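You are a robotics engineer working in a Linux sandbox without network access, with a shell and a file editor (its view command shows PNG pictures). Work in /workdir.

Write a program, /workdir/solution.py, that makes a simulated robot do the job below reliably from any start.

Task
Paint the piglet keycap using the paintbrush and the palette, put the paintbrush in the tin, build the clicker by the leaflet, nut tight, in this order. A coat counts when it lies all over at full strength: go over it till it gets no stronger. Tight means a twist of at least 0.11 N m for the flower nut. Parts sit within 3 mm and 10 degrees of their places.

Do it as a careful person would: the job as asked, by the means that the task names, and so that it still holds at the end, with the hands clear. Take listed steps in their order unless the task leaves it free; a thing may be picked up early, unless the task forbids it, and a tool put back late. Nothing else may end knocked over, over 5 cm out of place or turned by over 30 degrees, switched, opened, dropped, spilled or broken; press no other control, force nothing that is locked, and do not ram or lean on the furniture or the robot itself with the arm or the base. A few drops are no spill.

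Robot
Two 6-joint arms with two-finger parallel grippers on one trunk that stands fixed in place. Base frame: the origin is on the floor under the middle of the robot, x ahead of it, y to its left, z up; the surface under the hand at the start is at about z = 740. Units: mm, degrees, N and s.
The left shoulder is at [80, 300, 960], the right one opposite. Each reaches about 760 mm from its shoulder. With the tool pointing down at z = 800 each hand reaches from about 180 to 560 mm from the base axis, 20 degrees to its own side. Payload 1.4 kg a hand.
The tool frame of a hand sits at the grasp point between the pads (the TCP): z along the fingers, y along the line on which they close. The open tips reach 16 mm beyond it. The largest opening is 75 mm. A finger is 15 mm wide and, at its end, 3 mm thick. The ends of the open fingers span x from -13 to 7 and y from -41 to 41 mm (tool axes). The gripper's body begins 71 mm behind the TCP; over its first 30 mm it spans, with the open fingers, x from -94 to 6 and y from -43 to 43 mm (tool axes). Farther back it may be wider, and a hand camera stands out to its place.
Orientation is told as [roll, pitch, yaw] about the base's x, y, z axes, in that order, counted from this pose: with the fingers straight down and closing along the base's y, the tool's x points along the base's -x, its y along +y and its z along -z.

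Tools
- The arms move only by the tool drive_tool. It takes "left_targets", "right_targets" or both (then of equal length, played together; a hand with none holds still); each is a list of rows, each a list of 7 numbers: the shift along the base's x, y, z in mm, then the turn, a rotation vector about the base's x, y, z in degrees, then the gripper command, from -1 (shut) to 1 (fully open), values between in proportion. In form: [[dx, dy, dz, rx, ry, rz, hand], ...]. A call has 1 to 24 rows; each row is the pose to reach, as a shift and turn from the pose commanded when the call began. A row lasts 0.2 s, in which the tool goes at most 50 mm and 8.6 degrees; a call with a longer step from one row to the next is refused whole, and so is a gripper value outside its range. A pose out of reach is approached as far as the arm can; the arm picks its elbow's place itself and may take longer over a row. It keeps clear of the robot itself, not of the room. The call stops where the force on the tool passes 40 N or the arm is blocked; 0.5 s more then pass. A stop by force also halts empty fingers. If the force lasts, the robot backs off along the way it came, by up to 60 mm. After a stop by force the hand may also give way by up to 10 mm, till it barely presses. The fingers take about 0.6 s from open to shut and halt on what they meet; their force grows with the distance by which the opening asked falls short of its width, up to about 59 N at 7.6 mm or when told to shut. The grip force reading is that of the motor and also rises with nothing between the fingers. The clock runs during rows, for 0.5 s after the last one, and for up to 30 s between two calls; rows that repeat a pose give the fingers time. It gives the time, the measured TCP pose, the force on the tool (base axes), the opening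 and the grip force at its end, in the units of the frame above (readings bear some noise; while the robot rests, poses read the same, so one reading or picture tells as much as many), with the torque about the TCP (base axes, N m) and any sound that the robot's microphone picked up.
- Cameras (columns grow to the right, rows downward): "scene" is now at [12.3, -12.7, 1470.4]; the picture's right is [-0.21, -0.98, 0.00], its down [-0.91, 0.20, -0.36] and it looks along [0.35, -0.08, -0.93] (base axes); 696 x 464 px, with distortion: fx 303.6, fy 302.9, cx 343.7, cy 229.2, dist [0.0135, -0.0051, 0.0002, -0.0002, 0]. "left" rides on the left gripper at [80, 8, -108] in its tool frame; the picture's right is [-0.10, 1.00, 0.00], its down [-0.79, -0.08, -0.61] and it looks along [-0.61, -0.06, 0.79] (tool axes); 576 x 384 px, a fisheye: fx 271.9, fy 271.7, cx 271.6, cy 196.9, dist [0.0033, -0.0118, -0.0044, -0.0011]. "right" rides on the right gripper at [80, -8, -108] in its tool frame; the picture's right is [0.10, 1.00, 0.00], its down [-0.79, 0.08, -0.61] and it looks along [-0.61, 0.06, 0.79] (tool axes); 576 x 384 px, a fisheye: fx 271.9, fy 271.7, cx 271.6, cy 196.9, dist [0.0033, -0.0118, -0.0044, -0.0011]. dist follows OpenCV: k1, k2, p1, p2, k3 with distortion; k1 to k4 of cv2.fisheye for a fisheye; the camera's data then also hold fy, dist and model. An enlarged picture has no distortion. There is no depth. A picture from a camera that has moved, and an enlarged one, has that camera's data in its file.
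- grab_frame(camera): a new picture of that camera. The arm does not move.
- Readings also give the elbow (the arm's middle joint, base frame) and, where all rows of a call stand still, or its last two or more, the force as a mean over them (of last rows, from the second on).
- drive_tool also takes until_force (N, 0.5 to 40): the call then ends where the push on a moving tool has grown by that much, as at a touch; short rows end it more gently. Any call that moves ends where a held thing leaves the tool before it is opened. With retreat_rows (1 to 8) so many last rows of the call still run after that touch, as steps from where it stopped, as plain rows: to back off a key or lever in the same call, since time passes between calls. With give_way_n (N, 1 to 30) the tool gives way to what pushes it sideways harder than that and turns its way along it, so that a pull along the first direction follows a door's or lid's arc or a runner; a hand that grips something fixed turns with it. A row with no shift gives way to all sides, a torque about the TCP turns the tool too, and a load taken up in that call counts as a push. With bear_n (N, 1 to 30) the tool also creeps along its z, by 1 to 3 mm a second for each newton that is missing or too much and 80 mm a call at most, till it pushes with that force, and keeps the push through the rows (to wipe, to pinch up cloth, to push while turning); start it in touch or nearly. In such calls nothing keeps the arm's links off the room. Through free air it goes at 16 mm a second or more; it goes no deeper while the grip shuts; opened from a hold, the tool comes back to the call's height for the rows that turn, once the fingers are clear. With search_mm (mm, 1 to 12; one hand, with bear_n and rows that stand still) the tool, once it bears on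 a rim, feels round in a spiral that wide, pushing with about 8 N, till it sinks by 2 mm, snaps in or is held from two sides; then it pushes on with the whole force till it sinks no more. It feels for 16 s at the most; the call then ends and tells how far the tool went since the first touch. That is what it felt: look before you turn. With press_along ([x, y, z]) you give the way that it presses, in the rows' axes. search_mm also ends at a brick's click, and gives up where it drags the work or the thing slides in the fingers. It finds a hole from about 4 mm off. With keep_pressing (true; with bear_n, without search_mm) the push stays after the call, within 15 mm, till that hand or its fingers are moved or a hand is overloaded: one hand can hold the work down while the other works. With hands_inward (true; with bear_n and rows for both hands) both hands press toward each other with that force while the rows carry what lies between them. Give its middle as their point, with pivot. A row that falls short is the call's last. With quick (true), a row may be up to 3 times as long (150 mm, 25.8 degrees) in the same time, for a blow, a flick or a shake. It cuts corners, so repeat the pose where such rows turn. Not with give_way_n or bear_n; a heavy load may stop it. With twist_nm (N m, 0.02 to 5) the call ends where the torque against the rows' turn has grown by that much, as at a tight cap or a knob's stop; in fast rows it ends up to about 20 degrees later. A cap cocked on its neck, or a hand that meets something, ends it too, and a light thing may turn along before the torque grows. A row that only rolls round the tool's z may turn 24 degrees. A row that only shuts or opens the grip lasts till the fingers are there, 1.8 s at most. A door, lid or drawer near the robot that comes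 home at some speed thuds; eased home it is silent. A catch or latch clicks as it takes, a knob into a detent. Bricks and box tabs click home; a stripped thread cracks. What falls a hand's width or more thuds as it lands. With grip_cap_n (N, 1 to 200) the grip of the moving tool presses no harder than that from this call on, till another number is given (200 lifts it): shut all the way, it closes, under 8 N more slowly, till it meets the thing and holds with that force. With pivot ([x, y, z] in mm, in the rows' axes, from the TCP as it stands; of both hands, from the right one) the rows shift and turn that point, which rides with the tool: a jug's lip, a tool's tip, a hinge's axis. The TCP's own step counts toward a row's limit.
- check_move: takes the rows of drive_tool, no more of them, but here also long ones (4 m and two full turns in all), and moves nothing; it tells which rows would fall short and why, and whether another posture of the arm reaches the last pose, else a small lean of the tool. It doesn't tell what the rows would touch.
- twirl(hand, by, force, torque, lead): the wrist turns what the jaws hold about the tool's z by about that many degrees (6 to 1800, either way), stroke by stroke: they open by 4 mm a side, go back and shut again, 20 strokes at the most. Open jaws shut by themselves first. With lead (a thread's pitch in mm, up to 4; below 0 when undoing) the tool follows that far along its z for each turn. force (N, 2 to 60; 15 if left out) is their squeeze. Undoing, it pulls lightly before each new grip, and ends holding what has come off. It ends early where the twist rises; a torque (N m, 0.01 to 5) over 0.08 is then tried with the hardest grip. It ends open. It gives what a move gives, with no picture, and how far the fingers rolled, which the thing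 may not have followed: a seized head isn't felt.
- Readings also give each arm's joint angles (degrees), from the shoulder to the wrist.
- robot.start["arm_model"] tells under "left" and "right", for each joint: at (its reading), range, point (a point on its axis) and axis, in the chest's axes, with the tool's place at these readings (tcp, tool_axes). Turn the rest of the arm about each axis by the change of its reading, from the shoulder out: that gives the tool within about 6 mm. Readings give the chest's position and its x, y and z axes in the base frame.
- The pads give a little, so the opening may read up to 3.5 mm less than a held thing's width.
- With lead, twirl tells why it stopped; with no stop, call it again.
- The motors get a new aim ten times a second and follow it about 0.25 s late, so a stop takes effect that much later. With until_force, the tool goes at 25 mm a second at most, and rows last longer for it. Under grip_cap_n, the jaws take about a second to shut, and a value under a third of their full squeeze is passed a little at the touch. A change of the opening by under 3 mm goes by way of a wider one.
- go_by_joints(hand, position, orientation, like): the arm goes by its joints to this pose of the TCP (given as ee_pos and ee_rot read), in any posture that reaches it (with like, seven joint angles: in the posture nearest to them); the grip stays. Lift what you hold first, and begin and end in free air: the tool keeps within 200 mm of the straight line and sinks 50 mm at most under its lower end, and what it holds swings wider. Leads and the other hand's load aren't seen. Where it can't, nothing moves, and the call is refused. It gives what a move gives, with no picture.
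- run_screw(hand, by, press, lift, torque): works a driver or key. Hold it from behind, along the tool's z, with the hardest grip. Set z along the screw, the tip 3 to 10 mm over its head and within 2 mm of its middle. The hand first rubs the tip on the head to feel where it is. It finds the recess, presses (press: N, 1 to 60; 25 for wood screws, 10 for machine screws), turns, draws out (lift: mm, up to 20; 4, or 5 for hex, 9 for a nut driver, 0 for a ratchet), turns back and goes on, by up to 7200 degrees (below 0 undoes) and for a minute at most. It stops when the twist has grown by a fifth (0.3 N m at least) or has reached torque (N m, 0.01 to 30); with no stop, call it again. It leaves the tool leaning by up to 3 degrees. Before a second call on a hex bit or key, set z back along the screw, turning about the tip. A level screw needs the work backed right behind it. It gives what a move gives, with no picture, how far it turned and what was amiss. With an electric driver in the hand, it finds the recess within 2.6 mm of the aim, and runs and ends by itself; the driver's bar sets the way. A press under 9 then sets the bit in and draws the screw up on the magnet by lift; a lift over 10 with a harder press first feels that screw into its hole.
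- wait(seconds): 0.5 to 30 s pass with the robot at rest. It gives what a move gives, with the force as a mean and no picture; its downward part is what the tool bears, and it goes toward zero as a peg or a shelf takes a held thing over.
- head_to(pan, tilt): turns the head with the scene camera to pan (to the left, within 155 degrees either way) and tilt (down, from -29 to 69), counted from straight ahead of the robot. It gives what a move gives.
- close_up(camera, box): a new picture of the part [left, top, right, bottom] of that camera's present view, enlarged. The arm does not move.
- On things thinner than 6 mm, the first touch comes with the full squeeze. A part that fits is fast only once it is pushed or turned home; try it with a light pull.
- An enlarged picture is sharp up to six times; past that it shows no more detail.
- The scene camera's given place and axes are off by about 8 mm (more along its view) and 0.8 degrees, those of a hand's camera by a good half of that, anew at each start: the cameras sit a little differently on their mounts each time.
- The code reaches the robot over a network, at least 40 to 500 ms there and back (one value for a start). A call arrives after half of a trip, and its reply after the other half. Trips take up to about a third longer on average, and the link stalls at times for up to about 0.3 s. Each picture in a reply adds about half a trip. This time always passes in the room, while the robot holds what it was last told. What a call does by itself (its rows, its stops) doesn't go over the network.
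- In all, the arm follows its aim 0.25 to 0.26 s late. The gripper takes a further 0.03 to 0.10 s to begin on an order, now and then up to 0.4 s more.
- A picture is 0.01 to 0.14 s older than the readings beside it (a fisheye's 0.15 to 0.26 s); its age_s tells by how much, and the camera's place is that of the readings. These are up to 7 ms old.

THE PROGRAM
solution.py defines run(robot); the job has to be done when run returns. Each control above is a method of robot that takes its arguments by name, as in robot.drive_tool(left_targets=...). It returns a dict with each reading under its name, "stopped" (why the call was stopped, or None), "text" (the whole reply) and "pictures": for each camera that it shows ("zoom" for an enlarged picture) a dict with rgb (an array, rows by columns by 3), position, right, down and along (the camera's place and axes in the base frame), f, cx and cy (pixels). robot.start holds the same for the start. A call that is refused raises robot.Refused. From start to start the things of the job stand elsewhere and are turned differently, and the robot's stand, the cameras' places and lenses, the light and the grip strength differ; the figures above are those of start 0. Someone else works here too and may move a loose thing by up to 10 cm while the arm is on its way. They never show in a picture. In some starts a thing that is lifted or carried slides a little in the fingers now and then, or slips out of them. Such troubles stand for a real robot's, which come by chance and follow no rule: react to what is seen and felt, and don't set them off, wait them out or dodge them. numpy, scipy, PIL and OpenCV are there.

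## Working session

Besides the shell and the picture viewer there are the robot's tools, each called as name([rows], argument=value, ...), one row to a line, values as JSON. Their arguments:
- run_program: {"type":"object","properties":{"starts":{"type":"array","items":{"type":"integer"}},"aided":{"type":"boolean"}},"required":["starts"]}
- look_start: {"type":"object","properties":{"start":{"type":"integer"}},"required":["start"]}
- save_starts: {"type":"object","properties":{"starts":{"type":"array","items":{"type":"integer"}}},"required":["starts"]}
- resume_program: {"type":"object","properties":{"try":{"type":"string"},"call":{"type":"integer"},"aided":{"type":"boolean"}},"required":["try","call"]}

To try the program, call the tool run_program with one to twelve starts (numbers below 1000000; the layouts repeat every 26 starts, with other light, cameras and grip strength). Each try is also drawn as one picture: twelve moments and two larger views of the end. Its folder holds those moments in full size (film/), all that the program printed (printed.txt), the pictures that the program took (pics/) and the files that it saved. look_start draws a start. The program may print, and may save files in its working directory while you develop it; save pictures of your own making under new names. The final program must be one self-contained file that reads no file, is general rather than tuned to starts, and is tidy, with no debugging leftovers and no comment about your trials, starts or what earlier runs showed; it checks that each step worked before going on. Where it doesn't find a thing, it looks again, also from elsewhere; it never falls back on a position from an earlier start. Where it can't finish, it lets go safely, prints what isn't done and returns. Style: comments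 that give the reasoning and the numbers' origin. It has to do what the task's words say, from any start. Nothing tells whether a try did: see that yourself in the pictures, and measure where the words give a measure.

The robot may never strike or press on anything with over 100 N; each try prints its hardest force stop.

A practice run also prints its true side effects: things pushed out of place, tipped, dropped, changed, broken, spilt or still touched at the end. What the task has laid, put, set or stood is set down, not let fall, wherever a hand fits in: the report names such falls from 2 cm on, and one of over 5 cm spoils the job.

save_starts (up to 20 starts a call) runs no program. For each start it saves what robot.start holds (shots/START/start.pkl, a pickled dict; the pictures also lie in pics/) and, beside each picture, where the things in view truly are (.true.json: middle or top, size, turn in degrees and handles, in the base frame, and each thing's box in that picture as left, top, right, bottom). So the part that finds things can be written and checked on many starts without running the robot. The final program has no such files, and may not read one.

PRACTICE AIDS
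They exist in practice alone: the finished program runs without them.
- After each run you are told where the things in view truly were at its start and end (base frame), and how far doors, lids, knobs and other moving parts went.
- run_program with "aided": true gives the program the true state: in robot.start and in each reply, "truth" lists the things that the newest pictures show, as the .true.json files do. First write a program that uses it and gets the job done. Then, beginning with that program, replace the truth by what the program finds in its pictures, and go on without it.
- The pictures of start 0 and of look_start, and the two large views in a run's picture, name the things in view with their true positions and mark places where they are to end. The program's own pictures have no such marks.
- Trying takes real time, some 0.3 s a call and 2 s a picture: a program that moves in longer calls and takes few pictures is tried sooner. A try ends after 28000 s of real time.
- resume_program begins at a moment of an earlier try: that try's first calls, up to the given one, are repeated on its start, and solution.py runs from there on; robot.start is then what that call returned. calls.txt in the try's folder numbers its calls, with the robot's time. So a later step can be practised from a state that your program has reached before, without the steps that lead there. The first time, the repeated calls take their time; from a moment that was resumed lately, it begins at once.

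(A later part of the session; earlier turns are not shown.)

```bash
cd /workdir; cat src/p3*
```

```text
# ---------------------------------------------------------------------------------------------
# Pictures: search by colour, then fit the outline to a fraction of a pixel
# ---------------------------------------------------------------------------------------------

TABLE_RGB = np.array([85.0, 122.0, 160.0], np.float32)

# Hues as (ln red/green, ln blue/green), counted from the table's, in the scene camera. The hand
# cameras show all hues a third stronger.
HUES = {"table": (0, 0), "white": (0.21, -0.17), "pink": (0.55, -0.03), "rose": (0.9, -0.01),
        "red": (1.4, -0.08), "green": (-0.07, -0.27), "yellow": (0.4, -1.0), "wood": (0.5, -0.52)}
HAND_SATURATION = 1.33


class View:
    """One picture, balanced so that the table has the same colour in every light.

    `usual` is the table's colour in that camera's first picture, for pictures without table.
    """

    def __init__(self, data, saturation=1.0, usual=None):
        self.f, self.fy = data["f"], data.get("fy", data["f"])
        self.middle = np.array([data["cx"], data["cy"]]) - 0.5      # pixel centres are at .5
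        self.model, self.dist = data.get("model"), data.get("dist")
        left, _, right = np.linalg.svd(np.array([data["right"], data["down"], data["along"]]).T)
        self.given = at(*data["position"])
        self.given[:3, :3] = left @ right
        rgb = np.asarray(data["rgb"], np.float32)
        few = rgb[::4, ::4].reshape(-1, 3)
        # The table is the bluest large area in any picture of the work.
        blueness = np.log((few[:, 2] + 15) / (few[:, 0] + 15)) - (few[:, 1] > 1.05 * few[:, 2])
        table = few[np.abs(blueness - np.percentile(blueness, 95, method="nearest")) < 0.08]
        self.table = np.maximum(np.median(table, axis=0), 20)
        if usual is not None:
            change = np.log(self.table / usual)
            if np.ptp(change) > 0.2 or abs(change.mean()) > 0.45:
                self.table = usual
        self.rgb = rgb * (TABLE_RGB / self.table)
        self.saturation = saturation
        self.size = np.array(rgb.shape[1::-1])

    def project(self, points):
        """Pixels of points given in the camera's frame."""
        flat, k = points[..., :2], self.dist
        if self.model == "fisheye":
            off = norm(flat) + 1e-9
            angle = np.arctan2(off, points[..., 2])
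            held = np.minimum(angle, 1.5) ** 2
            flat = flat * (angle * np.polyval([*k[::-1], 1], held) / off)[..., None]
        else:
            flat = flat / np.maximum(points[..., 2:], 1.0)
            if self.model:
                held = np.minimum(norm(flat) ** 2, 2.5)[..., None]
                flat = flat * (1 + held * (k[0] + held * k[1]))
        return flat * (self.f, self.fy) + self.middle

    def shows(self, pixels, margin=3):
        return ((pixels > margin) & (pixels < self.size - 1 - margin)).all(-1)

    def sample(self, pixels):
        return cv2.remap(self.rgb, pixels.astype(np.float32), None, cv2.INTER_LINEAR)

    def plan(self, pose, half, step):
        """The xy plane of `pose` (camera's frame) seen square on: rows along x, columns y."""
        x, y = np.meshgrid(*(np.arange(-h, h + 1e-6, step) for h in half), indexing="ij")
        points = np.stack([x, y, 0 * x], -1)
        return self.sample(self.project(apply(pose, points))), points

    def colours(self, rgb):
        """Each pixel's nearest hue; what is too dark to tell (the robot, holes) has no name."""
        log = (np.log(rgb + 4) - np.log(TABLE_RGB + 4)) / self.saturation
        red, blue = log[..., 0] - log[..., 1], log[..., 2] - log[..., 1]
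        nearest = np.argmin([np.hypot(red - r, blue - b) for r, b in HUES.values()], 0)
        names = np.array(list(HUES))[nearest]
        return np.where(rgb.max(-1) < np.where(names == "white", 75, 45), "", names)


def search(view, camera, kind, middle, half, count, lift=0.0):
    """Places on the table, best first, that have the thing's colours with table all round.

    The table round it tells a thing from its drawing on the leaflet. Hidden pixels count
    neither way.
    """
    step, band = (3.0, 15.0) if kind.size[0] * kind.size[1] > 9000 else (2.0, 10.0)
    height = lift + min(0.7 * kind.size[2], 16)
    rgb, points = view.plan(inv(camera) @ at(*middle, TABLE_Z + height), half, step)
    names = view.colours(rgb)
    table = (names == "table").astype(np.float32)
    maps = [np.isin(names, colours) - table for *_, colours in kind.patches]
    reach = int((norm(kind.size[:2]) / 2 + band) / step) + 1
    grid = np.stack(np.meshgrid(*[np.arange(-reach, reach + 1) * step] * 2, indexing="ij"), -1)
    best, best_yaw = np.full(names.shape, -1.0), np.zeros(names.shape)
    for yaw in kind.yaws:
        local, score = grid @ rz(yaw)[:2, :2], 0
        for (length, width, x, _), colour_map in zip(kind.patches, maps):
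            outside = (np.abs(local - (x, 0)) - (length / 2, width / 2)).max(-1)
            inner, outer = outside < 0, (outside > step) & (outside < band + step)
            if not kind.size[2]:
                outer &= local[..., 0] < x + length / 2     # the leaflet goes on behind its foot
            weights = (0.6 * inner / inner.sum() - 0.4 * outer / outer.sum()) / len(maps)
            score += cv2.filter2D(colour_map, -1, weights.astype(np.float32),
                                  borderType=cv2.BORDER_CONSTANT)
        best_yaw[score > best] = yaw
        best = np.maximum(best, score)
    for _ in range(count):
        peak = np.unravel_index(best.argmax(), best.shape)
        if best[peak] < 0.35:
            return
        yield up(lift) @ on_table(*(middle + points[peak][:2]), best_yaw[peak])
        best[norm(points - points[peak]) < max(25, 0.4 * kind.size.max())] = -1


class Fit:
    """A thing's pose in the camera's frame, found by laying its outline on the picture's edges.

    `spread` is how far the true pose may lie from the guess (six numbers, the thing's axes).
    `screens` are convex solids in the camera's frame that may hide a part of the thing.
    `share` is the part of the visible outline that was found, `seen` the part that is visible.
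    """

    def __init__(self, view, shape, guess, spread, reach=4.0, screens=()):
        self.view, self.shape, self.pose = view, shape, guess
        self.share, self.seen, self.count = 0.0, 0.0, 0
        self.covariance = np.diag(np.square(spread))
        scale = view.f / norm(apply(guess, shape.sections[:, 0])).min()         # pixels a mm
        last = max(2.5, 0.6 * scale)
        reaches = [max(last, reach * scale)]
        while reaches[-1] > last:
            reaches.append(max(last, 0.62 * reaches[-1]))
        prior = np.diag(1 / np.square(spread))
        for round_, pixels in enumerate(reaches + [last]):
            if round_ % 3 == 0 or round_ == len(reaches):
                hidden = self.hidden_layers(screens, scale)
            points, normals, edges, visible = self.find_edges(pixels, hidden)
            if len(points) < 8:
                return
            for _ in range(3):
                miss, slope = self.misses(points, normals, edges)
                typical = max(0.4, 1.5 * np.median(np.abs(miss)), (pixels - last) / 4)
                # Neighbouring pieces err alike, so all of them count as some 30 measurements.
                weight = min(1, 30 / len(points)) / (typical ** 2 + miss ** 2)
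                information = slope.T @ (slope * weight[:, None]) + prior
                pull = slope.T @ (weight * miss) + prior @ gap(guess, self.pose)
                self.pose = self.pose @ to_pose(-np.linalg.solve(information, pull))
        self.count = int((np.abs(miss) < 0.35 * last).sum())
        self.share, self.seen = self.count / visible, visible / len(shape.layers)
        self.covariance = np.linalg.inv(information)
        self.debug = points, edges, miss  #D

    def hidden_layers(self, screens, scale):
        """For each pixel, the highest layer that covers it."""
        layers = np.zeros(self.view.size[::-1], np.uint8)
        solids = [(apply(self.pose, points), layer) for points, layer in self.shape.solids if layer]
        solids += [(points, 99) for points in screens]
        for points, layer in sorted(solids, key=lambda solid: solid[1]):
            hull = cv2.convexHull(np.clip(self.view.project(points), -9000, 9000).astype(np.int32))
            cv2.fillConvexPoly(layers, hull, layer)
            cv2.polylines(layers, [hull], True, layer, int(4 + scale * (3 if layer == 99 else 1)))
        return layers

    def find_edges(self, reach, hidden):
        """For each visible piece, the strongest step of its contrast across the outline."""
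        view, shape = self.view, self.shape
        sight = shape.sections.mean(1) - inv(self.pose)[:3, 3]
        outward = np.cross(sight, shape.directions)
        outermost = np.einsum("nkc,nc->nk", shape.sections, outward).argmax(1)
        points = shape.sections[np.arange(len(sight)), outermost]
        pixels = view.project(apply(self.pose, points))
        along = unit(view.project(apply(self.pose, points + 0.05 * shape.directions)) - pixels)
        column, row = np.clip(pixels, 0, view.size - 1).astype(int).T
        visible = view.shows(pixels) & (hidden[row, column] <= shape.layers)
        if visible.sum() < 8:
            return (), (), (), 0
        points, pixels, along = points[visible], pixels[visible], along[visible]
        normals = np.c_[-along[:, 1], along[:, 0]]
        step = max(0.5, reach / 24)
        offsets = np.arange(-int(reach / step) - 6, int(reach / step) + 7) * step
        across = pixels[:, None] + offsets[:, None] * normals[:, None]
        rgb = sum(view.sample(across + k * 2 * step * along[:, None]) for k in (-1, 0, 1)) / 3
        profile = np.einsum("nkc,nmc->nkm", rgb, shape.contrasts[visible]).min(2)
        drop = -gaussian_filter1d(profile, 2.0, axis=1, order=1, mode="nearest")
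        drop[~view.shows(across, 2)] = 0
        peak = (drop * np.exp(-0.5 * (offsets / reach) ** 2))[:, 6:-6].argmax(1) + 6
        before, top, after = (drop[np.arange(len(peak)), peak + k] for k in (-1, 0, 1))
        found = (top > 1.0) & (top >= before) & (top >= after)
        offset = offsets[peak] + step * (before - after) / np.minimum(
            2 * (before - 2 * top + after), -1e-6)
        edges = pixels + offset[:, None] * normals
        return points[found], normals[found], edges[found], visible.sum()

    def misses(self, points, normals, edges):
        """Pixels by which each piece misses its edge, and how that changes with the pose."""
        def miss_of(moved):
            return ((self.view.project(apply(self.pose, moved)) - edges) * normals).sum(1)

        miss = miss_of(points)
        slope = np.stack([miss_of(points + 0.01 * axis) - miss for axis in np.eye(3)], 1) / 0.01
        return miss, np.c_[slope, np.radians(np.cross(points, slope))]


def read_face(view, pose):
    """The animal on the cap at `pose` (camera's frame), the face's turn and how well it matches."""
    rgb, points = view.plan(pose @ up(CAP_HEIGHT + 0.6), (12, 12), 0.25)
    ink = cv2.GaussianBlur(np.maximum(1 - rgb[..., 1] / (np.median(rgb[..., 1]) + 1), 0), (0, 0), 3)
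    matches = []
    for animal, angle in itertools.product(CAPS, (0, 90, 180, 270)):
        drawing = np.zeros(ink.shape, np.float32)
        for x, y, a, b, slant, _, strength in face_marks(animal):
            local = apply(inv(rz(angle) @ at(x, y, 0) @ rz(slant)), points)
            drawing[norm(local[..., :2] / (a, b)) < 1] = strength
        match = np.corrcoef(ink.ravel(), cv2.GaussianBlur(drawing, (0, 0), 3).ravel())[0, 1]
        matches.append((np.nan_to_num(match), animal, angle))
    match, animal, angle = max(matches)
    return animal, angle, match


def ferrule_ends(view, pose):
    """Where the grey ferrule of the brush near `pose` meets the red handle and the wet tuft.

    Each is a point in the camera's frame, or None if it does not show. The brush's outline
    alone tells too little of its place lengthwise.
    """
    line = pose @ at(*FERRULE[0]) @ ry(2.5)
    rgb, points = view.plan(line, (44, 2), 0.2)
    rise = gaussian_filter1d(np.median(rgb @ HANDLE, 1), 4, order=1, mode="nearest")
    x = points[:, 0, 0]
    handle = (-rise * (np.abs(x) < 22)).argmax()
    tuft = (rise * (np.abs(x - x[handle] - 33) < 7)).argmax()
    ferrule_ends.debug = x[handle], x[tuft], rise[handle], rise[tuft]  #D
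    # These edges rise by 6 to 14 a sample; a dry tuft's rises by 1.
    return [apply(line, (x[end], 0, 0)) if abs(rise[end]) > 3 else None for end in (handle, tuft)]


def identify(view, name, kinds, guesses, spread, screens):
    """Fit a place that `search` found in each way that the thing may lie; the name and best fit.

    Caps are told apart by their faces, so the name may be that of another cap.
    """
    reach = 8 if kinds[name].size.max() > 100 else 5
    if name in CAPS:
        body = max((Fit(view, BLANK_CAP, guesses[0] @ rz(angle), spread, reach, screens)
                    for angle in (0, -20, 20)), key=lambda fit: fit.share)
        animal, angle, match = read_face(view, body.pose)
        fit = Fit(view, kinds[animal].shape, body.pose @ rz(angle), spread, 1.5, screens)
        fit.match = match  #D
        if match < 0.6:
            fit.share = 0.0
        return animal, fit
    fits = [Fit(view, kinds[name].shape, guess, spread, reach, screens) for guess in guesses]
    identify.shares = [round(fit.share, 2) for fit in fits]  #D
    return name, max(fits, key=lambda fit: fit.share)
```

```bash
cd /workdir; cat src/p4*; cat src/p5*
```

```text
# ---------------------------------------------------------------------------------------------
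# Where everything is. The motors' readings and the cameras' mounts are off by some degrees and
# millimetres, so these errors are estimated together with the things' places from every look.
# ---------------------------------------------------------------------------------------------

class Estimate:
    """An iterated Kalman filter over named groups of numbers."""

    def __init__(self):
        self.slots, self.mean, self.covariance = {}, np.zeros(0), np.zeros((0, 0))

    def __getitem__(self, key):
        return self.mean[self.slots[key]]

    def start(self, key, value, spread):
        if key not in self.slots:
            self.slots[key] = len(self.mean) + np.arange(len(spread))
            self.mean = np.pad(self.mean, (0, len(spread)))
            self.covariance = np.pad(self.covariance, (0, len(spread)))
        self.loosen(key, spread, keep=0.0)
        self.mean[self.slots[key]] = value

    def loosen(self, key, spread, keep=1.0):
        slots = self.slots[key]
        self.mean[slots] *= keep
        self.covariance[slots] *= keep
        self.covariance[:, slots] *= keep
        self.covariance[slots, slots] += np.square(spread)

    def slope(self, function, keys):
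        value = function()
        slope = np.zeros((len(value), len(self.mean)))
        for slot in np.concatenate([self.slots[key] for key in keys]):
            self.mean[slot] += 0.01
            slope[:, slot] = (function() - value) / 0.01
            self.mean[slot] -= 0.01
        return value, slope

    def doubt(self, function, keys):
        """The function's value and its covariance."""
        value, slope = self.slope(function, keys)
        return value, slope @ self.covariance @ slope.T

    def update(self, miss, keys, noise):
        """Take in a measurement; miss() tells by how much the estimate disagrees with it."""
        before = self.mean.copy()
        for _ in range(3):
            value, slope = self.slope(miss, keys)
            spread = slope @ self.covariance
            gain = np.linalg.solve(spread @ slope.T + noise, spread).T
            self.mean = before - gain @ (value + slope @ (before - self.mean))
        self.covariance = self.covariance - gain @ spread
        self.covariance = (self.covariance + self.covariance.T) / 2


SAG = np.array([0.12, 0.2, 0.2, 0.25, 0.2, 0.25])   # the joints' error that changes with posture
SAG_RANGE = 35.0                                    # degrees of travel over which it does so
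TABLE_MIDDLE, TABLE_HALF = np.array([450.0, 0.0]), (340, 620)       # all that the arms can reach


class Senses:
    """The robot's readings and pictures, and what follows from them."""

    def __init__(self, robot):
        self.robot, self.reading = robot, robot.start
        self.kinds = dict(KINDS)
        self.lifts = {}         # the things that lie about, with their height over the table
        self.loads = {}         # hand: the thing in it and its pose in that hand's camera
        self.lenses = {eye: View(picture) for eye, picture in robot.start["pictures"].items()}
        self.mounts = {side: inv(self.read(side)) @ self.lenses[side].given for side in SIDE}
        self.scene_given = self.lenses["scene"].given
        self.last_posture = {}
        self.state = Estimate()
        self.state.start("scene", 0, (8, 8, 18, 0.8, 0.8, 0.8))
        for side in SIDE:
            self.state.start((side, "offsets"), 0, np.full(6, 2.0))
            self.state.start((side, "sag"), 0, SAG)
            self.state.start((side, "mount"), 0, (3, 3, 8, 0.4, 0.4, 0.4))
            self.last_posture[side] = inverse(side, self.read(side))

    def call(self, control, **arguments):
        self.reading = getattr(self.robot, control)(**arguments)
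        return self.reading

    def read(self, side):
        """The tool's pose by the motors."""
        roll, pitch, yaw = self.reading[side + "_ee_rot"]
        return at(*self.reading[side + "_ee_pos"]) @ rz(yaw) @ ry(pitch) @ rx(roll) @ DOWN

    def width(self, side):
        return self.reading[side + "_grip_width"]

    def joint_error(self, side):
        return self.state[side, "offsets"] + self.state[side, "sag"]

    def joints(self, side, read=None):
        return inverse(side, self.read(side) if read is None else read) + self.joint_error(side)

    def tool(self, side, read=None):
        """The tool's true pose."""
        return forward(side, self.joints(side, read))

    def mount(self, side):
        return self.mounts[side] @ to_pose(self.state[side, "mount"])

    def camera(self, eye, view=None):
        """The camera's true pose, now or when it took `view`."""
        if eye == "scene":
            return self.scene_given @ to_pose(self.state["scene"])
        read = None if view is None else view.given @ inv(self.mounts[eye])
        return self.tool(eye, read) @ self.mount(eye)

    def errors(self, eye):
        return ["scene"] if eye == "scene" else [(eye, "offsets"), (eye, "sag"), (eye, "mount")]

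    def place(self, name):
        return up(self.lifts[name]) @ on_table(*self.state[name])

    def note_place(self, name, pose, lift=0.0, spread=(40, 40, 20)):
        """Start a thing's estimate anew, as a rule so loosely that the next look decides."""
        self.lifts[name] = lift
        self.state.start(name, (pose[0, 3], pose[1, 3], yaw_of(pose)), spread)

    def hold(self, side):
        """The held thing's pose in the tool's frame."""
        return self.mount(side) @ self.loads[side][1]

    def picture(self, eye, points=None, margin=8.0):
        """A picture enlarged on points in the camera's frame, or a whole one."""
        lens, saturation = self.lenses[eye], 1.0 if eye == "scene" else HAND_SATURATION
        if points is not None:
            pixels = lens.project(points)
            low, high = pixels.min(0), pixels.max(0)
            aspect = np.array([1.5 if eye == "scene" else 1.0, 1.0])
            side = ((high - low + 2 * margin * lens.f / norm(points).min()) / aspect).max()
            size = aspect * max(side, lens.size[0] / 6 / aspect[0])     # sharp up to six times
            if size[1] < 0.7 * lens.size[1]:
                low = np.clip((low + high - size) / 2, 0, lens.size - size)
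                reply = self.robot.close_up(camera=eye, box=[*map(float, np.r_[low, low + size])])
                return View(reply["pictures"]["zoom"], saturation, lens.table)
        return View(self.robot.grab_frame(camera=eye)["pictures"][eye], saturation, lens.table)

    def screens(self, eye, with_load=True):
        """The fingers and their load, which hide things from the hand's camera."""
        if eye == "scene":
            return []
        screens = [apply(inv(self.mount(eye)), solid) for solid in finger_solids(self.width(eye))]
        if with_load and eye in self.loads:
            name, pose = self.loads[eye]
            screens.append(apply(pose, self.kinds[name].shape.points()))
        return screens

    def find_fingers(self, side):
        """Fix the hand's camera to its open fingers."""
        shape, tips = fingers_shape(self.width(side)), (FINGER_FRONT, 0, FINGER[0][0])
        guess = inv(self.mount(side))
        view = self.picture(side, apply(guess, shape.points()), 10)
        fit = max((Fit(view, shape, guess @ at(x, y, 0), (8, 8, 8, 0.3, 0.3, 0.3), 5)
                   for x in (-6, 0, 6) for y in (-5, 0, 5)), key=lambda fit: fit.share)
        self.log("fingers", side, fit.share, gap(inv(guess), inv(fit.pose)), fit=fit)  #D
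        if fit.share < 0.55:
            return False
        self.state.update(lambda: apply(inv(self.mount(side)), tips) - apply(fit.pose, tips),
                          [(side, "mount")], np.diag([0.15, 0.3, 0.5]) ** 2)
        return True

    def allow_for_travel(self, eye):
        """What earlier looks told of the joints' sag fades as the arm moves away."""
        if eye != "scene":
            posture = inverse(eye, self.read(eye))
            keep = 0.98 * np.exp(-0.5 * (norm(posture - self.last_posture[eye]) / SAG_RANGE) ** 2)
            self.state.loosen((eye, "sag"), SAG * np.sqrt(1 - keep ** 2), keep)
            self.last_posture[eye] = posture

    def expect(self, eye, name):
        """A thing's pose in the camera's frame, and how far off that may be."""
        guess = inv(self.camera(eye)) @ self.place(name)
        _, covariance = self.state.doubt(lambda: gap(self.camera(eye) @ guess, self.place(name)),
                                         self.errors(eye) + [name])
        return guess, np.sqrt(np.diag(covariance))

    def take_in(self, eye, name, fit):
        """Add a sighting to the estimate, unless the thing does not lie flat on the table."""
        keys, period = self.errors(eye) + [name], self.kinds[name].period
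        seen = self.camera(eye, fit.view) @ fit.pose
        spin = (self.state[name][2] - yaw_of(seen)) / period
        pose = fit.pose @ rz(period * round(spin))
        noise = fit.covariance + np.diag([0.1, 0.1, 0.25, 0.15, 0.15, 0.1]) ** 2
        if name == "brush":
            noise[3, 3] += 100          # a round rod does not show its roll

        def miss():
            return gap(self.camera(eye, fit.view) @ pose, self.place(name))

        def surprise():
            value, covariance = self.state.doubt(miss, keys)
            return value @ np.linalg.solve(covariance + noise, value)

        self.log("see", eye, name, f"share {fit.share:.2f} seen {fit.seen:.2f} chi {surprise():.0f}", miss(), np.sqrt(np.diag(noise)), fit=fit, sight=(eye, name, pose, noise))  #D
        if surprise() > 25:         # beyond chance for six numbers: the thing has been moved
            self.note_place(name, self.camera(eye, fit.view) @ pose, self.lifts[name])
            if surprise() > 60:
                return False
        self.state.update(miss, keys, noise)
        return True

    def look_at(self, eye, name):
        """Look at a thing where it is thought to be; whether it is there."""
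        kind = self.kinds[name]
        self.allow_for_travel(eye)
        self.state.loosen(name, (0.4, 0.4, 0.3))
        guess, spread = self.expect(eye, name)
        reach = np.clip(2.5 * spread[:3].max(), 3, 6)
        view = self.picture(eye, apply(guess, kind.corners()), 6 + 2 * min(spread[:3].max(), 12))
        guess = inv(self.camera(eye, view)) @ self.place(name)
        fit = Fit(view, kind.shape, guess, 3 * spread + (2, 2, 1, 0.5, 0.5, 3), reach,
                  self.screens(eye))
        if name == "brush" and (end := ferrule_ends(view, fit.pose)[0]) is not None:
            slide = apply(inv(fit.pose), end)[0] - FERRULE[0, 0]
            fit = Fit(view, kind.shape, fit.pose @ at(slide, 0, 0), (1, 3, 3, 0.5, 1, 3), 1,
                      self.screens(eye))
            self.log("slide", slide, *ferrule_ends.debug)  #D
        if fit.share >= 0.5 and fit.count >= 30:
            if name not in CAPS or read_face(view, fit.pose)[:2] == (name, 0):
                return self.take_in(eye, name, fit)
        self.log("not there", eye, name, fit.share, fit.count, spread, fit=fit)  #D
        return False

    def look_for(self, eye, names, middle=TABLE_MIDDLE, half=TABLE_HALF, wide=None):
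        """Search a part of the table for a thing, or for several caps; those not found."""
        missing, kind = list(names), self.kinds[names[0]]
        wide = wide or self.picture(eye)
        self.allow_for_travel(eye)
        for lift in kind.lifts:
            for place in search(wide, self.camera(eye, wide), kind, middle, half,
                                4 + 3 * len(names), lift):
                if any(self.covers(other, place) for other in self.lifts if other not in missing
                       and self.kinds[other].size.max() > 100 and missing != ["brush"]):
                    continue
                guess = inv(self.camera(eye)) @ place
                _, covariance = self.state.doubt(lambda: gap(self.camera(eye) @ guess, place),
                                                 self.errors(eye))
                spread = 2 * np.sqrt(np.diag(covariance)) + (15, 15, 2, 0.5, 0.5, 15)
                view = self.picture(eye, apply(guess, kind.corners()), 25)
                ways = kind.others
                if ways is EITHER_WAY and names[0] in self.lifts:
                    # A part of it looks much the same either way round, and a push does not
                    # turn it end for end.
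                    ways = [way for way in ways if (place @ way)[:2, 0] @ self.place(names[0])[:2, 0] > 0]
                name, fit = identify(view, names[0], self.kinds, [guess @ way for way in ways],
                                     spread, self.screens(eye))
                self.log("candidate", eye, names[0], name, place[:2, 3], f"{fit.share:.2f} {fit.count}", fit.match if name in CAPS else identify.shares, fit=fit)  #D
                if name in missing and fit.share >= 0.5 and fit.count >= 30:
                    if self.lifts.get(name) != lift:
                        self.note_place(name, self.camera(eye, view) @ fit.pose, lift)
                    if self.take_in(eye, name, fit):
                        missing.remove(name)
                if not missing:
                    return []
        return missing

    def covers(self, name, pose):
        """Whether a place lies within a thing's footprint, or behind the leaflet's foot."""
        x, y, _ = apply(inv(self.place(name)), pose[:3, 3])
        if name == "leaflet":
            return x > 0 and abs(y) < 230
        length, width, _ = self.kinds[name].size
        return abs(x) < length / 2 and abs(y) < width / 2


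# ---------------------------------------------------------------------------------------------
# Moving the arms clear of things
# ---------------------------------------------------------------------------------------------

# The hand as balls (x, y, z, radius in the tool's frame): the gripper's round body, its motor and
# the wrist about the roll axis, then the camera and its stalk.
HAND_BALLS = np.array(
    [(-44 + 34 * np.cos(a), 34 * np.sin(a), -78, 18) for a in np.radians(range(0, 360, 45))]
    + [(-44, 0, -118, 36), (-44, 0, -170, 42), (80, 0, -108, 24), (35, 0, -112, 14)])
# The plate that carries the shoulders (middle, half size), as the scene camera shows its edge.
PLATE = (at(0, 0, 860), np.array([155.0, 450.0, 45.0]))
OPEN, SHUT = 75.0, 0.0


def finger_balls(width):
    balls = []
    for z in (15.6, 9, 2, -6, -16, -28, -40, -53, -66):
        rear, thick = (np.interp(-z, [-row[0] for row in FINGER], [row[k] for row in FINGER])
                       for k in (1, 2))
        balls += [(x, way * (width + thick) / 2, z - min(thick / 2, 1.5), thick / 2)
                  for x in np.linspace(rear, FINGER_FRONT, 3) for way in (1, -1)]
    return np.array(balls)


def box_distances(box, balls):
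    """How far each ball is from a box; below nil inside it."""
    pose, half = box
    beyond = np.abs((balls[:, :3] - pose[:3, 3]) @ pose[:3, :3]) - half
    return norm(np.maximum(beyond, 0)) + np.minimum(beyond.max(1), 0) - balls[:, 3]


def arm_balls(side, q, hand):
    """The forearm, the wrist and the balls `hand`, in the base frame."""
    elbow, wrist, tool = arm_frames(side, q)
    links = np.vstack([np.linspace(elbow[:3, 3], wrist[:3, 3], 5), apply(wrist, (50, 0, -74))])
    return np.vstack([np.c_[links, np.full(6, 45)], np.c_[apply(tool, hand[:, :3]), hand[:, 3]]])


def whole_arm(side, q, width):
    return arm_balls(side, q, np.vstack([HAND_BALLS, finger_balls(width)[::5]]))


class Room:
    """What an arm must keep clear of, with a given opening and load."""

    def __init__(self, side, width, boxes, other_arm, load=None):
        self.side, self.boxes, self.other_arm = side, boxes, other_arm
        self.hand = np.vstack([HAND_BALLS, finger_balls(width)])
        if load is not None:
            self.hand = np.vstack([self.hand, np.c_[load, np.zeros(len(load))]])

    def clearance(self, q):
        balls = arm_balls(self.side, q, self.hand)
        least = min(box_distances(box, balls).min() for box in self.boxes)
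        # Only the fingers and their load come near the table.
        body = balls[:len(balls) - len(self.hand) + len(HAND_BALLS)]
        least = min(least, (body[:, 2] - body[:, 3]).min() - TABLE_Z)
        if self.other_arm is not None:
            apart = norm(balls[:, None, :3] - self.other_arm[:, :3])
            least = min(least, (apart - balls[:, 3:] - self.other_arm[:, 3]).min() - 15)
        return least

    def ease(self, *tools):
        """How well the arm can take up all these poses, in mm or degrees to spare."""
        postures = [inverse(self.side, tool) for tool in tools]
        least = min(joint_room(q) for q in postures) - 3        # the readings are off by this
        return least if least <= 0 else min(least, *(self.clearance(q) for q in postures))


class Arms(Senses):
    """Moves by the true poses that Senses gives."""

    def __init__(self, robot):
        super().__init__(robot)
        self.openings = {side: OPEN for side in SIDE}
        self.fixtures = {"plate": PLATE}
        self.grip_widths = {}       # hand: the opening when it took its load
        self.lost = set()           # things to be searched for before they are used

    def box(self, name, pose=None):
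        pose = self.place(name) if pose is None else pose
        if name == "leaflet":       # with 12 mm to spare, since it is light and tips easily
            lean = np.degrees(np.arctan(LEAFLET_LEAN))
            return pose @ ry(lean) @ at(50, 0, 148), np.array([62.0, 222.0, 160.0])
        size = self.kinds[name].size
        return pose @ up(size[2] / 2), size / 2

    def load_points(self, name, hold):
        """Points on the edges of a held thing's box, in the tool's frame."""
        length, width, height = self.kinds[name].size
        xs = np.linspace(-length / 2, length / 2, int(length / 20) + 2)
        return apply(hold, list(itertools.product(xs, (-width / 2, width / 2), (0, height))))

    def boxes(self, ignore=()):
        boxes = {**self.fixtures, **{name: self.box(name) for name in self.lifts}}
        return [box for name, box in boxes.items() if name not in ignore]

    def room(self, side, width=None, ignore=(), load=None, alone=False, table=False):
        """load: a thing and its pose in the tool's frame. alone: the other arm will make way."""
        boxes = self.boxes(ignore)
        if table:
            boxes.append((up(TABLE_Z - 500), np.array([2000.0, 2000.0, 500.0])))
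        other = other_side(side)
        other_arm = None if alone else whole_arm(other, self.joints(other), self.width(other))
        return Room(side, self.width(side) if width is None else width, boxes, other_arm,
                    None if load is None else self.load_points(*load))

    def drive(self, side, shifts, **options):
        """Play rows; a stop that was not asked for is trouble."""
        grip = 2 * self.openings[side] / OPEN - 1
        rows = [[*map(float, shift), float(grip)] for shift in shifts]
        stopped = self.call("drive_tool", **{side + "_targets": rows}, **options)["stopped"]
        if side in self.loads and self.width(side) < self.grip_widths[side] - 4:
            self.lose(side)
        if stopped and not options:
            raise Trouble(f"the {side} arm was stopped: {stopped}")
        return stopped

    def lose(self, side):
        name, _ = self.loads[side]
        self.note_place(name, self.camera(side) @ self.loads.pop(side)[1])
        self.lost.add(name)
        raise Trouble(f"the {name} slipped out of the {side} hand")

    def open_to(self, side, width):
        if width != self.openings[side]:
            self.openings[side] = min(width, OPEN)
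            self.drive(side, np.zeros((2, 6)))

    def aim(self, side, tool):
        """What the motors read when the tool truly has this pose."""
        return forward(side, inverse(side, tool) - self.joint_error(side))

    def shift_to(self, side, tool):
        return shift_between(self.read(side), self.aim(side, tool))

    def trace(self, side, tools, **options):
        """Go through poses, a row each, from the first one, which is where the tool was sent."""
        start, *aims = (self.aim(side, tool) for tool in tools)
        return self.drive(side, [shift_between(start, aim) for aim in aims], **options)

    def rise(self, side, height, step=12.0):
        self.shift(side, np.r_[0, 0, height, 0, 0, 0], step)

    def shift(self, side, shift, step=20.0, rest=2, **options):
        """Go in a straight line, `step` mm a row, and rest for the arm to catch up."""
        count = int(np.clip(max(norm(shift[:3]) / step, norm(shift[3:]) / 6) + 1, 1, 24 - rest))
        shares = np.minimum(np.arange(1, count + rest + 1) / count, 1)
        return self.drive(side, shares[:, None] * shift, **options)

    def move(self, side, tool, step=20.0, **options):
        return self.shift(side, self.shift_to(side, tool), step, **options)

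    def settle(self, side, tool, within=1.0, tries=5):
        """Bring the tool to a pose within so many mm sideways and twice that in height.

        The joints stick and then jump by millimetres, but they lag alike each time they come
        down the same way. So each correction is made in a hop of 10 mm.
        """
        for attempt in range(tries):
            shift = self.shift_to(side, tool)
            miss = max(norm(shift[:2]), abs(shift[2]) / 2, 1.5 * norm(shift[3:]))
            if miss < within and attempt:
                return
            if miss > 10:
                self.shift(side, shift, 10.0)
                continue
            share = 1.0 if miss > 1.5 else 0.7
            self.drive(side, [share * shift + (0, 0, hop, 0, 0, 0)
                              for hop in (10, 10, 7.5, 5, 2.5, 0, 0)])

    def route(self, side, goal, room):
        """Postures from here to the goal: as low as leaves 15 mm, drawn in if need be."""
        start, best = self.tool(side), None
        ends = [inverse(side, start), inverse(side, goal)]
        for inward, rise in itertools.product((0, 70, 150), (0, 15, 30, 50, 80, 130)):
            height = min(start[2, 3], goal[2, 3]) + rise
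            corners = []
            for end, q in zip((start, goal), ends):
                back = apply(rz(q[0]), (-inward, 0, max(0, height - end[2, 3])))
                corners.append(inverse(side, at(*back) @ end))
            if min(map(joint_room, corners)) < min(0, *map(joint_room, ends)):
                continue
            legs = [self.leg(side, a, b) for a, b in
                    zip([ends[0], *corners], [*corners, ends[1]])]
            # The first and last legs need be no freer than their ends are.
            wanted = [min(15, room.clearance(ends[0]) - 1), 15, min(15, room.clearance(ends[1]) - 1)]
            spare = min(room.clearance(q) - need for leg, need in zip(legs, wanted)
                        for q in np.linspace(leg[0], leg[-1], 2 * len(leg)))
            if best is None or spare > best[0]:
                best = spare, legs
            if spare >= 0:
                break
        self.log("route", side, inward, rise, best and best[0])  #D
        if best is None or best[0] < -9:
            raise Trouble(f"the {side} arm has no free way")
        # Each leg begins with its corner once more, so that the trailing arm does not cut it.
        return [q for leg in best[1] if np.abs(leg[0] - leg[-1]).max() > 0.01 for q in leg]

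    @staticmethod
    def leg(side, start, end):
        """Even steps in the joints, within a row's 50 mm and 8.6 degrees."""
        tools = [forward(side, q) for q in np.linspace(start, end, 9)]
        steps = np.array([shift_between(a, b) for a, b in zip(tools, tools[1:])])
        count = int(8 * max(norm(steps[:, :3]).max() / 35, norm(steps[:, 3:]).max() / 7)) + 1
        return np.linspace(start, end, count + 1)

    def travel(self, side, goal):
        load = (self.loads[side][0], self.hold(side)) if side in self.loads else None
        postures = self.route(side, goal, self.room(side, load=load, table=True))
        aims = [forward(side, q - self.joint_error(side)) for q in postures + postures[-1:]]
        start = self.read(side)
        for first in range(1, len(aims), 22):
            rows = aims[first:first + 22]
            self.drive(side, [shift_between(start, aim) for aim in rows])
            start = rows[-1]

    def park(self, side):
        if norm(self.shift_to(side, parked(side))[:3]) > 60:
            self.travel(side, parked(side))


def parked(side):
    """Swung out to its side, where the arm hides nothing and leaves the other one free."""
    return at(290, 530 * SIDE[side], 930) @ rz(45 * SIDE[side]) @ DOWN


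def other_side(side):
    return "left" if side == "right" else "right"
```

```bash
cd /workdir; cat src/p6*
```

```text
# ---------------------------------------------------------------------------------------------
# Finding, picking up and setting down
# ---------------------------------------------------------------------------------------------

class Grasp(NamedTuple):
    """A way to hold a thing, in its frame: the tool's axis goes through (x, 0, height), and the
    lowest corner of the 13 mm wide fingertips lies at the height `tip`."""

    width: float
    height: float
    tip: float
    x: float = 0
    yaw: float = 0
    lean: float = 0

    @property
    def opening(self):
        return self.width + 18

    @property
    def drawback(self):
        """In mm of ease. Leaning the tool adds reach, but upright and in the middle is surest."""
        return abs(self.lean) / 5 + abs(self.x) / 20

    @functools.cache
    def pose(self):
        slant = np.radians(self.lean)
        beyond = (self.height - self.tip - 6.5 * abs(np.sin(slant))) / np.cos(slant)
        return (at(self.x, 0, self.height) @ rz(self.yaw) @ ry(self.lean) @ DOWN
                @ at(-0.6, 0, beyond - FINGER[0][0]))


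def grasps(width, height, tip, xs=(0,), yaws=(0, 180)):
    return [Grasp(width, height, tip, *way)
            for way in itertools.product(xs, yaws, (0, -15, 15, -30, 30, -42))]


QUARTERS = (0, 90, 180, 270)
GRASPS = {
    # The base is taken by its walls or, where there is no room for that, by a switch's housing.
    "base": grasps(48, 12, 7, (0, -25, 25)) + grasps(15.6, 24, 20, SWITCH_X[1:], QUARTERS),
    "cover": grasps(44, 4.5, 1, (17, -21, 55, -59, 85, -90)),
    "nut": grasps(25.5, 9, 3, yaws=range(0, 360, 36)),
    "brush": grasps(8.5, BRUSH_RADIUS, 0.8),
    **{animal: grasps(29, 7, 2, yaws=QUARTERS) for animal in CAPS},
}


def best_shared(first, second):
    """The highest sum of two scores for the same hand and grasp, and these."""
    return max(((first[key] + second[key], key) for key in first if key in second),
               default=(-np.inf, None))


@functools.cache
def footprint(length, width):
    return np.vstack([rounded(length, width, 1, 15), (0, 0, 0)]) + (0, 0, 5)


def stretch(side, tool):
    """In mm of ease: a stretched arm jumps farther when its joints come unstuck."""
    return max(0, 90 - inverse(side, tool)[2]) / 5


class Hands(Arms):

    def __init__(self, robot):
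        super().__init__(robot)
        self.grasps = {}        # hand: how it took its load
        self.table_top = None

    def survey(self):
        """Swing the arms out of the picture and find everything from the head."""
        rows = {side + "_targets": [[*map(float, share * self.shift_to(side, parked(side))), 0.85]
                                    for share in np.minimum(np.arange(1, 13) / 10, 1)]
                for side in SIDE}
        self.openings = {side: 1.85 * OPEN / 2 for side in SIDE}
        self.call("drive_tool", **rows)
        self.call("head_to", pan=0, tilt=62)
        wide = self.picture("scene")
        self.scene_given = wide.given
        for names in (["base"], ["cover"], ["leaflet"], ["tin"], ["palette"], ["brush"], ["nut"],
                      CAPS):
            self.lost.update(self.look_for("scene", names, wide=wide))
        if self.lifts.get("brush"):
            self.fixtures["rest"] = self.place("brush") @ at(-5, 0, -5), np.array([55, 20, 13.0])
        if "leaflet" in self.lifts:     # it stands at the back of the table, against the wall
            self.fixtures["wall"] = self.place("leaflet") @ at(300, 0, 0), np.array([100, 900, 900])
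        self.table_top = self.find_table(wide)

    def find_table(self, wide):
        """The part of the table that is 25 mm or more from its edge, as triangles."""
        rgb, points = wide.plan(inv(self.camera("scene")) @ at(*TABLE_MIDDLE, TABLE_Z),
                                TABLE_HALF, 5)
        inner = cv2.erode((wide.colours(rgb) == "table").astype(np.uint8), np.ones((11, 11)))
        patches = cv2.connectedComponents(inner)[1]
        largest = np.bincount(patches[inner > 0], minlength=2).argmax()
        things = [apply(self.place(name), self.kinds[name].corners()) for name in self.lifts]
        points = np.vstack([points[patches == largest] + (*TABLE_MIDDLE, 0), *things])
        return Delaunay(cv2.convexHull(points[:, :2].astype(np.float32))[:, 0])

    def vantages(self, side, point, height=110.0):
        """Free poses, best first, from which the hand's camera sees a point past the fingers."""
        room, found = self.room(side, alone=True, table=True), []
        heading = inverse(side, at(*point) @ DOWN)[0]
        for yaw, lean in itertools.product((0, -35, 35, -70, 70), (0, -15, -30)):
            tool = at(*point) @ rz(heading + yaw) @ ry(lean) @ DOWN @ up(-height)
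            ease = room.ease(tool)
            if ease > 5:
                found.append((min(ease, 30) + lean / 2 - abs(yaw) / 20, tool))
        return [tool for _, tool in sorted(found, key=lambda entry: -entry[0])]

    def calibrate(self, side):
        """Learn the arm's errors from the large things: they show the table's plane and link the
        hand's camera to the head's."""
        self.find_fingers(side)
        names = [name for name in ("base", "cover", "palette") if name in self.lifts]
        names.sort(key=lambda name: norm(self.state[name][:2] - arm_root(side)[:2, 3]))
        for name in names[:2]:
            poses = self.vantages(side, self.place(name)[:3, 3], 130)
            if poses:
                other = max(poses, key=lambda tool: norm(gap(poses[0], tool)[3:]))
                for tool in (poses[0], other):
                    self.travel(side, tool)
                    if self.look_for(side, [name], self.state[name][:2], (170, 170)):
                        self.lost.add(name)
                    else:
                        self.lost.discard(name)
                    for near in names:
                        if near != name and self.in_view(side, near):
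                            self.look_at(side, near)
        self.park(side)
        self.log("calibrated", side, self.state[side, "offsets"], self.state[side, "mount"], self.state["scene"])  #D

    def in_view(self, eye, name):
        corners = apply(inv(self.camera(eye)) @ self.place(name), self.kinds[name].corners())
        return self.lenses[eye].shows(self.lenses[eye].project(corners)).mean() > 0.7

    def locate(self, name):
        """If a thing is lost, search for it from the head, and then from either hand."""
        if name not in self.lost:
            return
        for side in SIDE:
            self.park(side)
        missing = self.look_for("scene", [name])
        for y, x in itertools.product((120, -120, 340, -340), (310, 480)):
            side = "left" if y > 0 else "right"
            for tool in self.vantages(side, (x, y, TABLE_Z), 130)[:1] if missing else ():
                self.park(other_side(side))
                self.travel(side, tool)
                missing = self.look_for(side, [name], np.array([x, y]), (170, 170))
        if missing:
            raise Trouble(f"the {name} is nowhere to be seen")
        self.lost.remove(name)

    def confirm(self, side, name):
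        """Look at a thing with a hand's camera before acting on its place."""
        before = self.place(name)
        if not self.look_at(side, name) and self.look_for(side, [name], before[:2, 3], (140, 140)):
            self.lost.add(name)
            raise Trouble(f"the {name} is not where it was")
        if norm(gap(before, self.place(name))) > 15:
            raise Trouble(f"the {name} has been moved")

    def approach(self, side, tool):
        """Travel, after sending the other arm away if it is near."""
        other = other_side(side)
        if norm(self.tool(other)[:2, 3] - tool[:2, 3]) < 350:
            self.park(other)
        self.travel(side, tool)

    def come_down(self, side, name, pose, opening):
        """Lower the tool to a pose in a thing's frame, looking at the thing on the way."""
        def tool(height):
            return up(height) @ self.place(name) @ pose

        close = self.kinds[name].size[2] + 8 - apply(pose, finger_solids(opening)[0])[:, 2].min()
        self.open_to(side, opening)
        self.approach(side, tool(max(close, 50)))
        self.confirm(side, name)
        self.move(side, tool(close), 10.0)
        self.confirm(side, name)
        self.settle(side, tool(close), 1.2)
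        self.move(side, tool(0), 4.0)
        self.log("at grasp", side, name, to_six(pose @ DOWN), gap(tool(0), self.tool(side)))  #D

    def grip(self, side, name, grasp):
        self.come_down(side, name, grasp.pose(), grasp.opening)
        self.open_to(side, SHUT)
        if abs(self.width(side) - grasp.width + 0.7) > 3:       # the pads give by 0.7 mm
            raise Trouble(f"the {side} hand did not get hold of the {name}")

    def pick(self, side, name, grasp):
        self.grip(side, name, grasp)
        # The fingers have drawn the thing to their middle and turned it parallel to them.
        hold = inv(self.tool(side)) @ self.place(name)
        hold[1, 3], hold[:3, :3] = 0, inv(grasp.pose())[:3, :3]
        self.loads[side], self.grasps[side] = (name, inv(self.mount(side)) @ hold), grasp
        self.grip_widths[side] = self.width(side)
        del self.lifts[name]
        self.rise(side, 35, 8.0)
        self.look_in_hand(side)

    def look_in_hand(self, side):
        """Measure how the load sits in the fingers, where it may have slid or turned."""
        name, guess = self.loads[side]
        if name == "brush":
            return self.look_at_brush(side)
        kind, screens = self.kinds[name], self.screens(side, False)
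        view = self.picture(side, apply(guess, kind.corners()), 14)
        spread = np.array([2, 2, 2, 3, 3, 3])
        fit = Fit(view, kind.shape, guess, spread, 3, screens)
        if fit.share < 0.6:
            turns = kind.others if name == "nut" else [turn(inv(self.hold(side))[:3, 1] * angle)
                                                       for angle in (0, -12, 12)]
            slide = inv(self.hold(side))[:3, 0]
            fit = max([fit] + [Fit(view, kind.shape, guess @ at(*(x * slide)) @ turned,
                                   3 * spread, 5, screens)
                               for x in (0, -6, 6) for turned in turns], key=lambda fit: fit.share)
        self.log("in hand", side, name, f"{fit.share:.2f} {fit.count}", gap(guess, fit.pose), np.sqrt(np.diag(fit.covariance)), to_six(inv(DOWN) @ self.mount(side) @ fit.pose), fit=fit)  #D
        if fit.share >= 0.5:
            self.loads[side] = name, fit.pose

    def look_at_brush(self, side):
        """The camera faces the brush square on: the ferrule's near end shows how far it has
        slid, and the far end how far it has swung about the grip."""
        def moved(change):
            return guess @ grip @ ry(change[1]) @ at(change[0], 0, 0) @ inv(grip)

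        def misses(change):
            """In mm at the brush; what the picture does not show stays as it was."""
            marks = apply(moved(change), FERRULE)
            return np.hstack([0.05 * change] + [np.cross(mark, unit(end))
                                                for mark, end in zip(marks, ends) if end is not None])

        guess, grip = self.loads[side][1], at(self.grasps[side].x, 0, BRUSH_RADIUS)
        view = self.picture(side, apply(guess, FERRULE), 22)
        ends = ferrule_ends(view, guess)
        self.loads[side] = "brush", moved(least_squares(misses, (0.0, 0.0)).x)
        self.log("brush in hand", gap(guess, self.loads[side][1])[[0, 4]], *ferrule_ends.debug, apply(self.hold(side), (97, 0, 4.4)), view=view)  #D

    def carrying(self, side, pose):
        """The tool's pose that puts its load at `pose`."""
        return pose @ inv(self.hold(side))

    def load_pose(self, side):
        return self.tool(side) @ self.hold(side)

    def easiest(self, side, choices, ignore=(), via=up(0)):
        """Of (drawback, pose) choices for a load, the one that the arm comes down to best.

        via: a further pose that the load takes on the way, in the frame of the last.
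        """
        room, best = self.room(side, self.grasps[side].opening, ignore, alone=True), (-np.inf, None)
        for drawback, pose in choices:
            tool = self.carrying(side, pose)
            if 20 - drawback > best[0]:
                ease = room.ease(tool, up(30) @ tool, self.carrying(side, pose @ via))
                score = min(ease, 20) - drawback - stretch(side, tool)
                if ease > 0 and score > best[0]:
                    best = score, pose
        if best[1] is None:
            raise Trouble(f"the {side} hand cannot take the {self.loads[side][0]} to its place")
        self.log("easiest", side, best[0], to_six(best[1]))  #D
        return best[1]

    def release(self, side):
        del self.loads[side]
        self.open_to(side, self.grasps[side].opening)
        self.rise(side, 35)

    def put_down(self, side, pose):
        name, _ = self.loads[side]
        self.approach(side, self.carrying(side, up(15) @ pose))
        self.look_in_hand(side)
        self.settle(side, self.carrying(side, up(15) @ pose), 3)
        self.move(side, self.carrying(side, up(-1) @ pose), 4.0)
        self.note_place(name, self.load_pose(side), 0.0, (1.5, 1.5, 3))
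        self.release(side)
        self.confirm(side, name)

    def put_aside(self, side):
        name, _ = self.loads[side]
        here = self.load_pose(side)
        spots = self.free_spots(name, here[:2, 3], yaw_of(here) + np.r_[0, -45, 45], 25)
        self.put_down(side, self.easiest(side, [(rank / 30, spot) for rank, spot
                                                in enumerate(itertools.islice(spots, 900))]))

    def is_free(self, name, pose, margin):
        """Whether a thing at `pose` would lie on the table with `margin` round it."""
        points = apply(pose, footprint(*self.kinds[name].size[:2]))
        balls = np.c_[points, np.full(len(points), margin)]
        return (self.table_top.find_simplex(points[:, :2]).min() >= 0
                and all(box_distances(box, balls).min() > 0 for box in self.boxes((name,))))

    def free_spots(self, name, near, yaws, margin):
        """Free places for a thing, nearest to `near` first."""
        grid = np.mgrid[240:560:20, -360:460:20].reshape(2, -1).T
        spots = (on_table(x, y, yaw) for x, y in grid[norm(grid - near).argsort()] for yaw in yaws)
        return (spot for spot in spots if self.is_free(name, spot, margin))

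    def grasp_scores(self, name, pose, keys=None, ignore=()):
        """For each hand and grasp that can hold a thing at `pose`: how well."""
        scores, rooms = {}, {}
        if name == "brush" and self.lifts.get(name):
            ignore = ("rest",)      # the fingers fit between its two forks
        for side, grasp in itertools.product(SIDE, GRASPS[name]) if keys is None else keys:
            if (side, grasp.width) not in rooms:
                rooms[side, grasp.width] = self.room(side, grasp.opening, (name, *ignore),
                                                     alone=True)
            tool = pose @ grasp.pose()
            ease = rooms[side, grasp.width].ease(tool, up(45) @ tool)
            if ease > 0 and pose[2, 3] + grasp.tip > TABLE_Z:
                scores[side, grasp] = min(ease, 15) - grasp.drawback - stretch(side, tool)
        return scores

    def relay_spot(self, name, here, wanted):
        """Where a thing is best laid so that it can be taken as wanted: score, spot and grasp."""
        keys = [key for scores in (here, wanted) for key in sorted(scores, key=scores.get)[-6:]]
        best = (-np.inf, None, None)
        spots = self.free_spots(name, self.state[name][:2], range(0, 360, 30), 25)
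        for spot in itertools.islice(spots, 2500):
            there = {key: min(score + key[1].drawback - 12, 0)
                     for key, score in self.grasp_scores(name, spot, keys).items()}
            (first, key), (second, _) = best_shared(here, there), best_shared(there, wanted)
            if first + second > best[0]:
                best = first + second, spot, key
            if best[0] > max(here.values()) + max(wanted.values()) - 2:
                break
        return best

    def rake(self, name):
        """Draw a thing that no grasp reaches 70 mm nearer, with the fingertips behind it."""
        size, plans = self.kinds[name].size, []
        for side, yaw, lean in itertools.product(SIDE.keys() - self.loads, QUARTERS, (-30, -42)):
            length, width = size[:2] if yaw % 180 == 0 else size[1::-1]
            opening = min(width - 16, 60)
            behind = length / 2 + 12 + min(size[2], BASE_TOP) * np.tan(np.radians(-lean))
            start = rz(yaw) @ Grasp(0, 2, 2, behind, 0, lean).pose()
            pull = rz(yaw) @ at(-80, 0, 0) @ rz(-yaw)
            place = self.place(name)
            ease = self.room(side, opening, (name,), alone=True).ease(
                place @ start, up(45) @ place @ start, place @ pull @ start)
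            if ease > 0 and self.is_free(name, place @ pull, 5):
                plans.append((min(ease, 15) + lean / 5, side, opening, start, pull))
        if not plans:
            raise Trouble(f"the {name} is out of reach")
        _, side, opening, start, pull = max(plans, key=lambda plan: plan[0])
        self.log("rake", side, name, max(plan[0] for plan in plans), to_six(start))  #D
        self.come_down(side, name, start, opening)
        self.move(side, self.place(name) @ pull @ start, 5.0)
        self.shift(side, shift_between(self.place(name) @ pull, self.place(name)) / 10)
        self.rise(side, 45)
        self.note_place(name, self.place(name) @ pull)
        if self.look_for(side, [name], self.state[name][:2], (140, 140)):
            self.lost.add(name)

    def ways_to_take(self, name, wanted=()):
        """The scores of the free hands' grasps for a thing as it lies."""
        self.locate(name)
        keys = [key for key in {*itertools.product(SIDE, GRASPS[name]), *wanted}
                if key[0] not in self.loads]
        return self.grasp_scores(name, self.place(name), sorted(keys))

    def fetch(self, name, wanted):
        """Have a thing in one of the hands and grasps that are scored in `wanted`; the hand.

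        If none of them suits the way it lies or is held, it is first laid elsewhere.
        """
        held = {(side, self.grasps[side]): 0 for side in self.loads if self.loads[side][0] == name}
        for side, _ in held.keys() & wanted.keys():
            return side
        here = held or self.ways_to_take(name, wanted)
        if not here and name != "brush":
            self.rake(name)
            here = self.ways_to_take(name, wanted)
        if not here or not wanted:
            raise Trouble(f"the {name} or its place is out of reach")
        score, key = best_shared(here, wanted)
        # The ease that is worth laying a thing down. A brush on the table is hard to take.
        cost = 40 if name == "brush" else 12
        if score < max(here.values()) + max(wanted.values()) - cost:
            other, spot, first = self.relay_spot(name, here, wanted)
            self.log("relay", name, score, other, None if spot is None else to_six(spot), first)  #D
            if other - cost > score:
                if not held:
                    self.pick(first[0], name, first[1])
                self.put_down(first[0], spot)
                _, key = best_shared(self.grasp_scores(name, self.place(name), wanted), wanted)
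        if key is None:
            raise Trouble(f"no grasp takes the {name} to its place")
        self.pick(key[0], name, key[1])
        return key[0]
```

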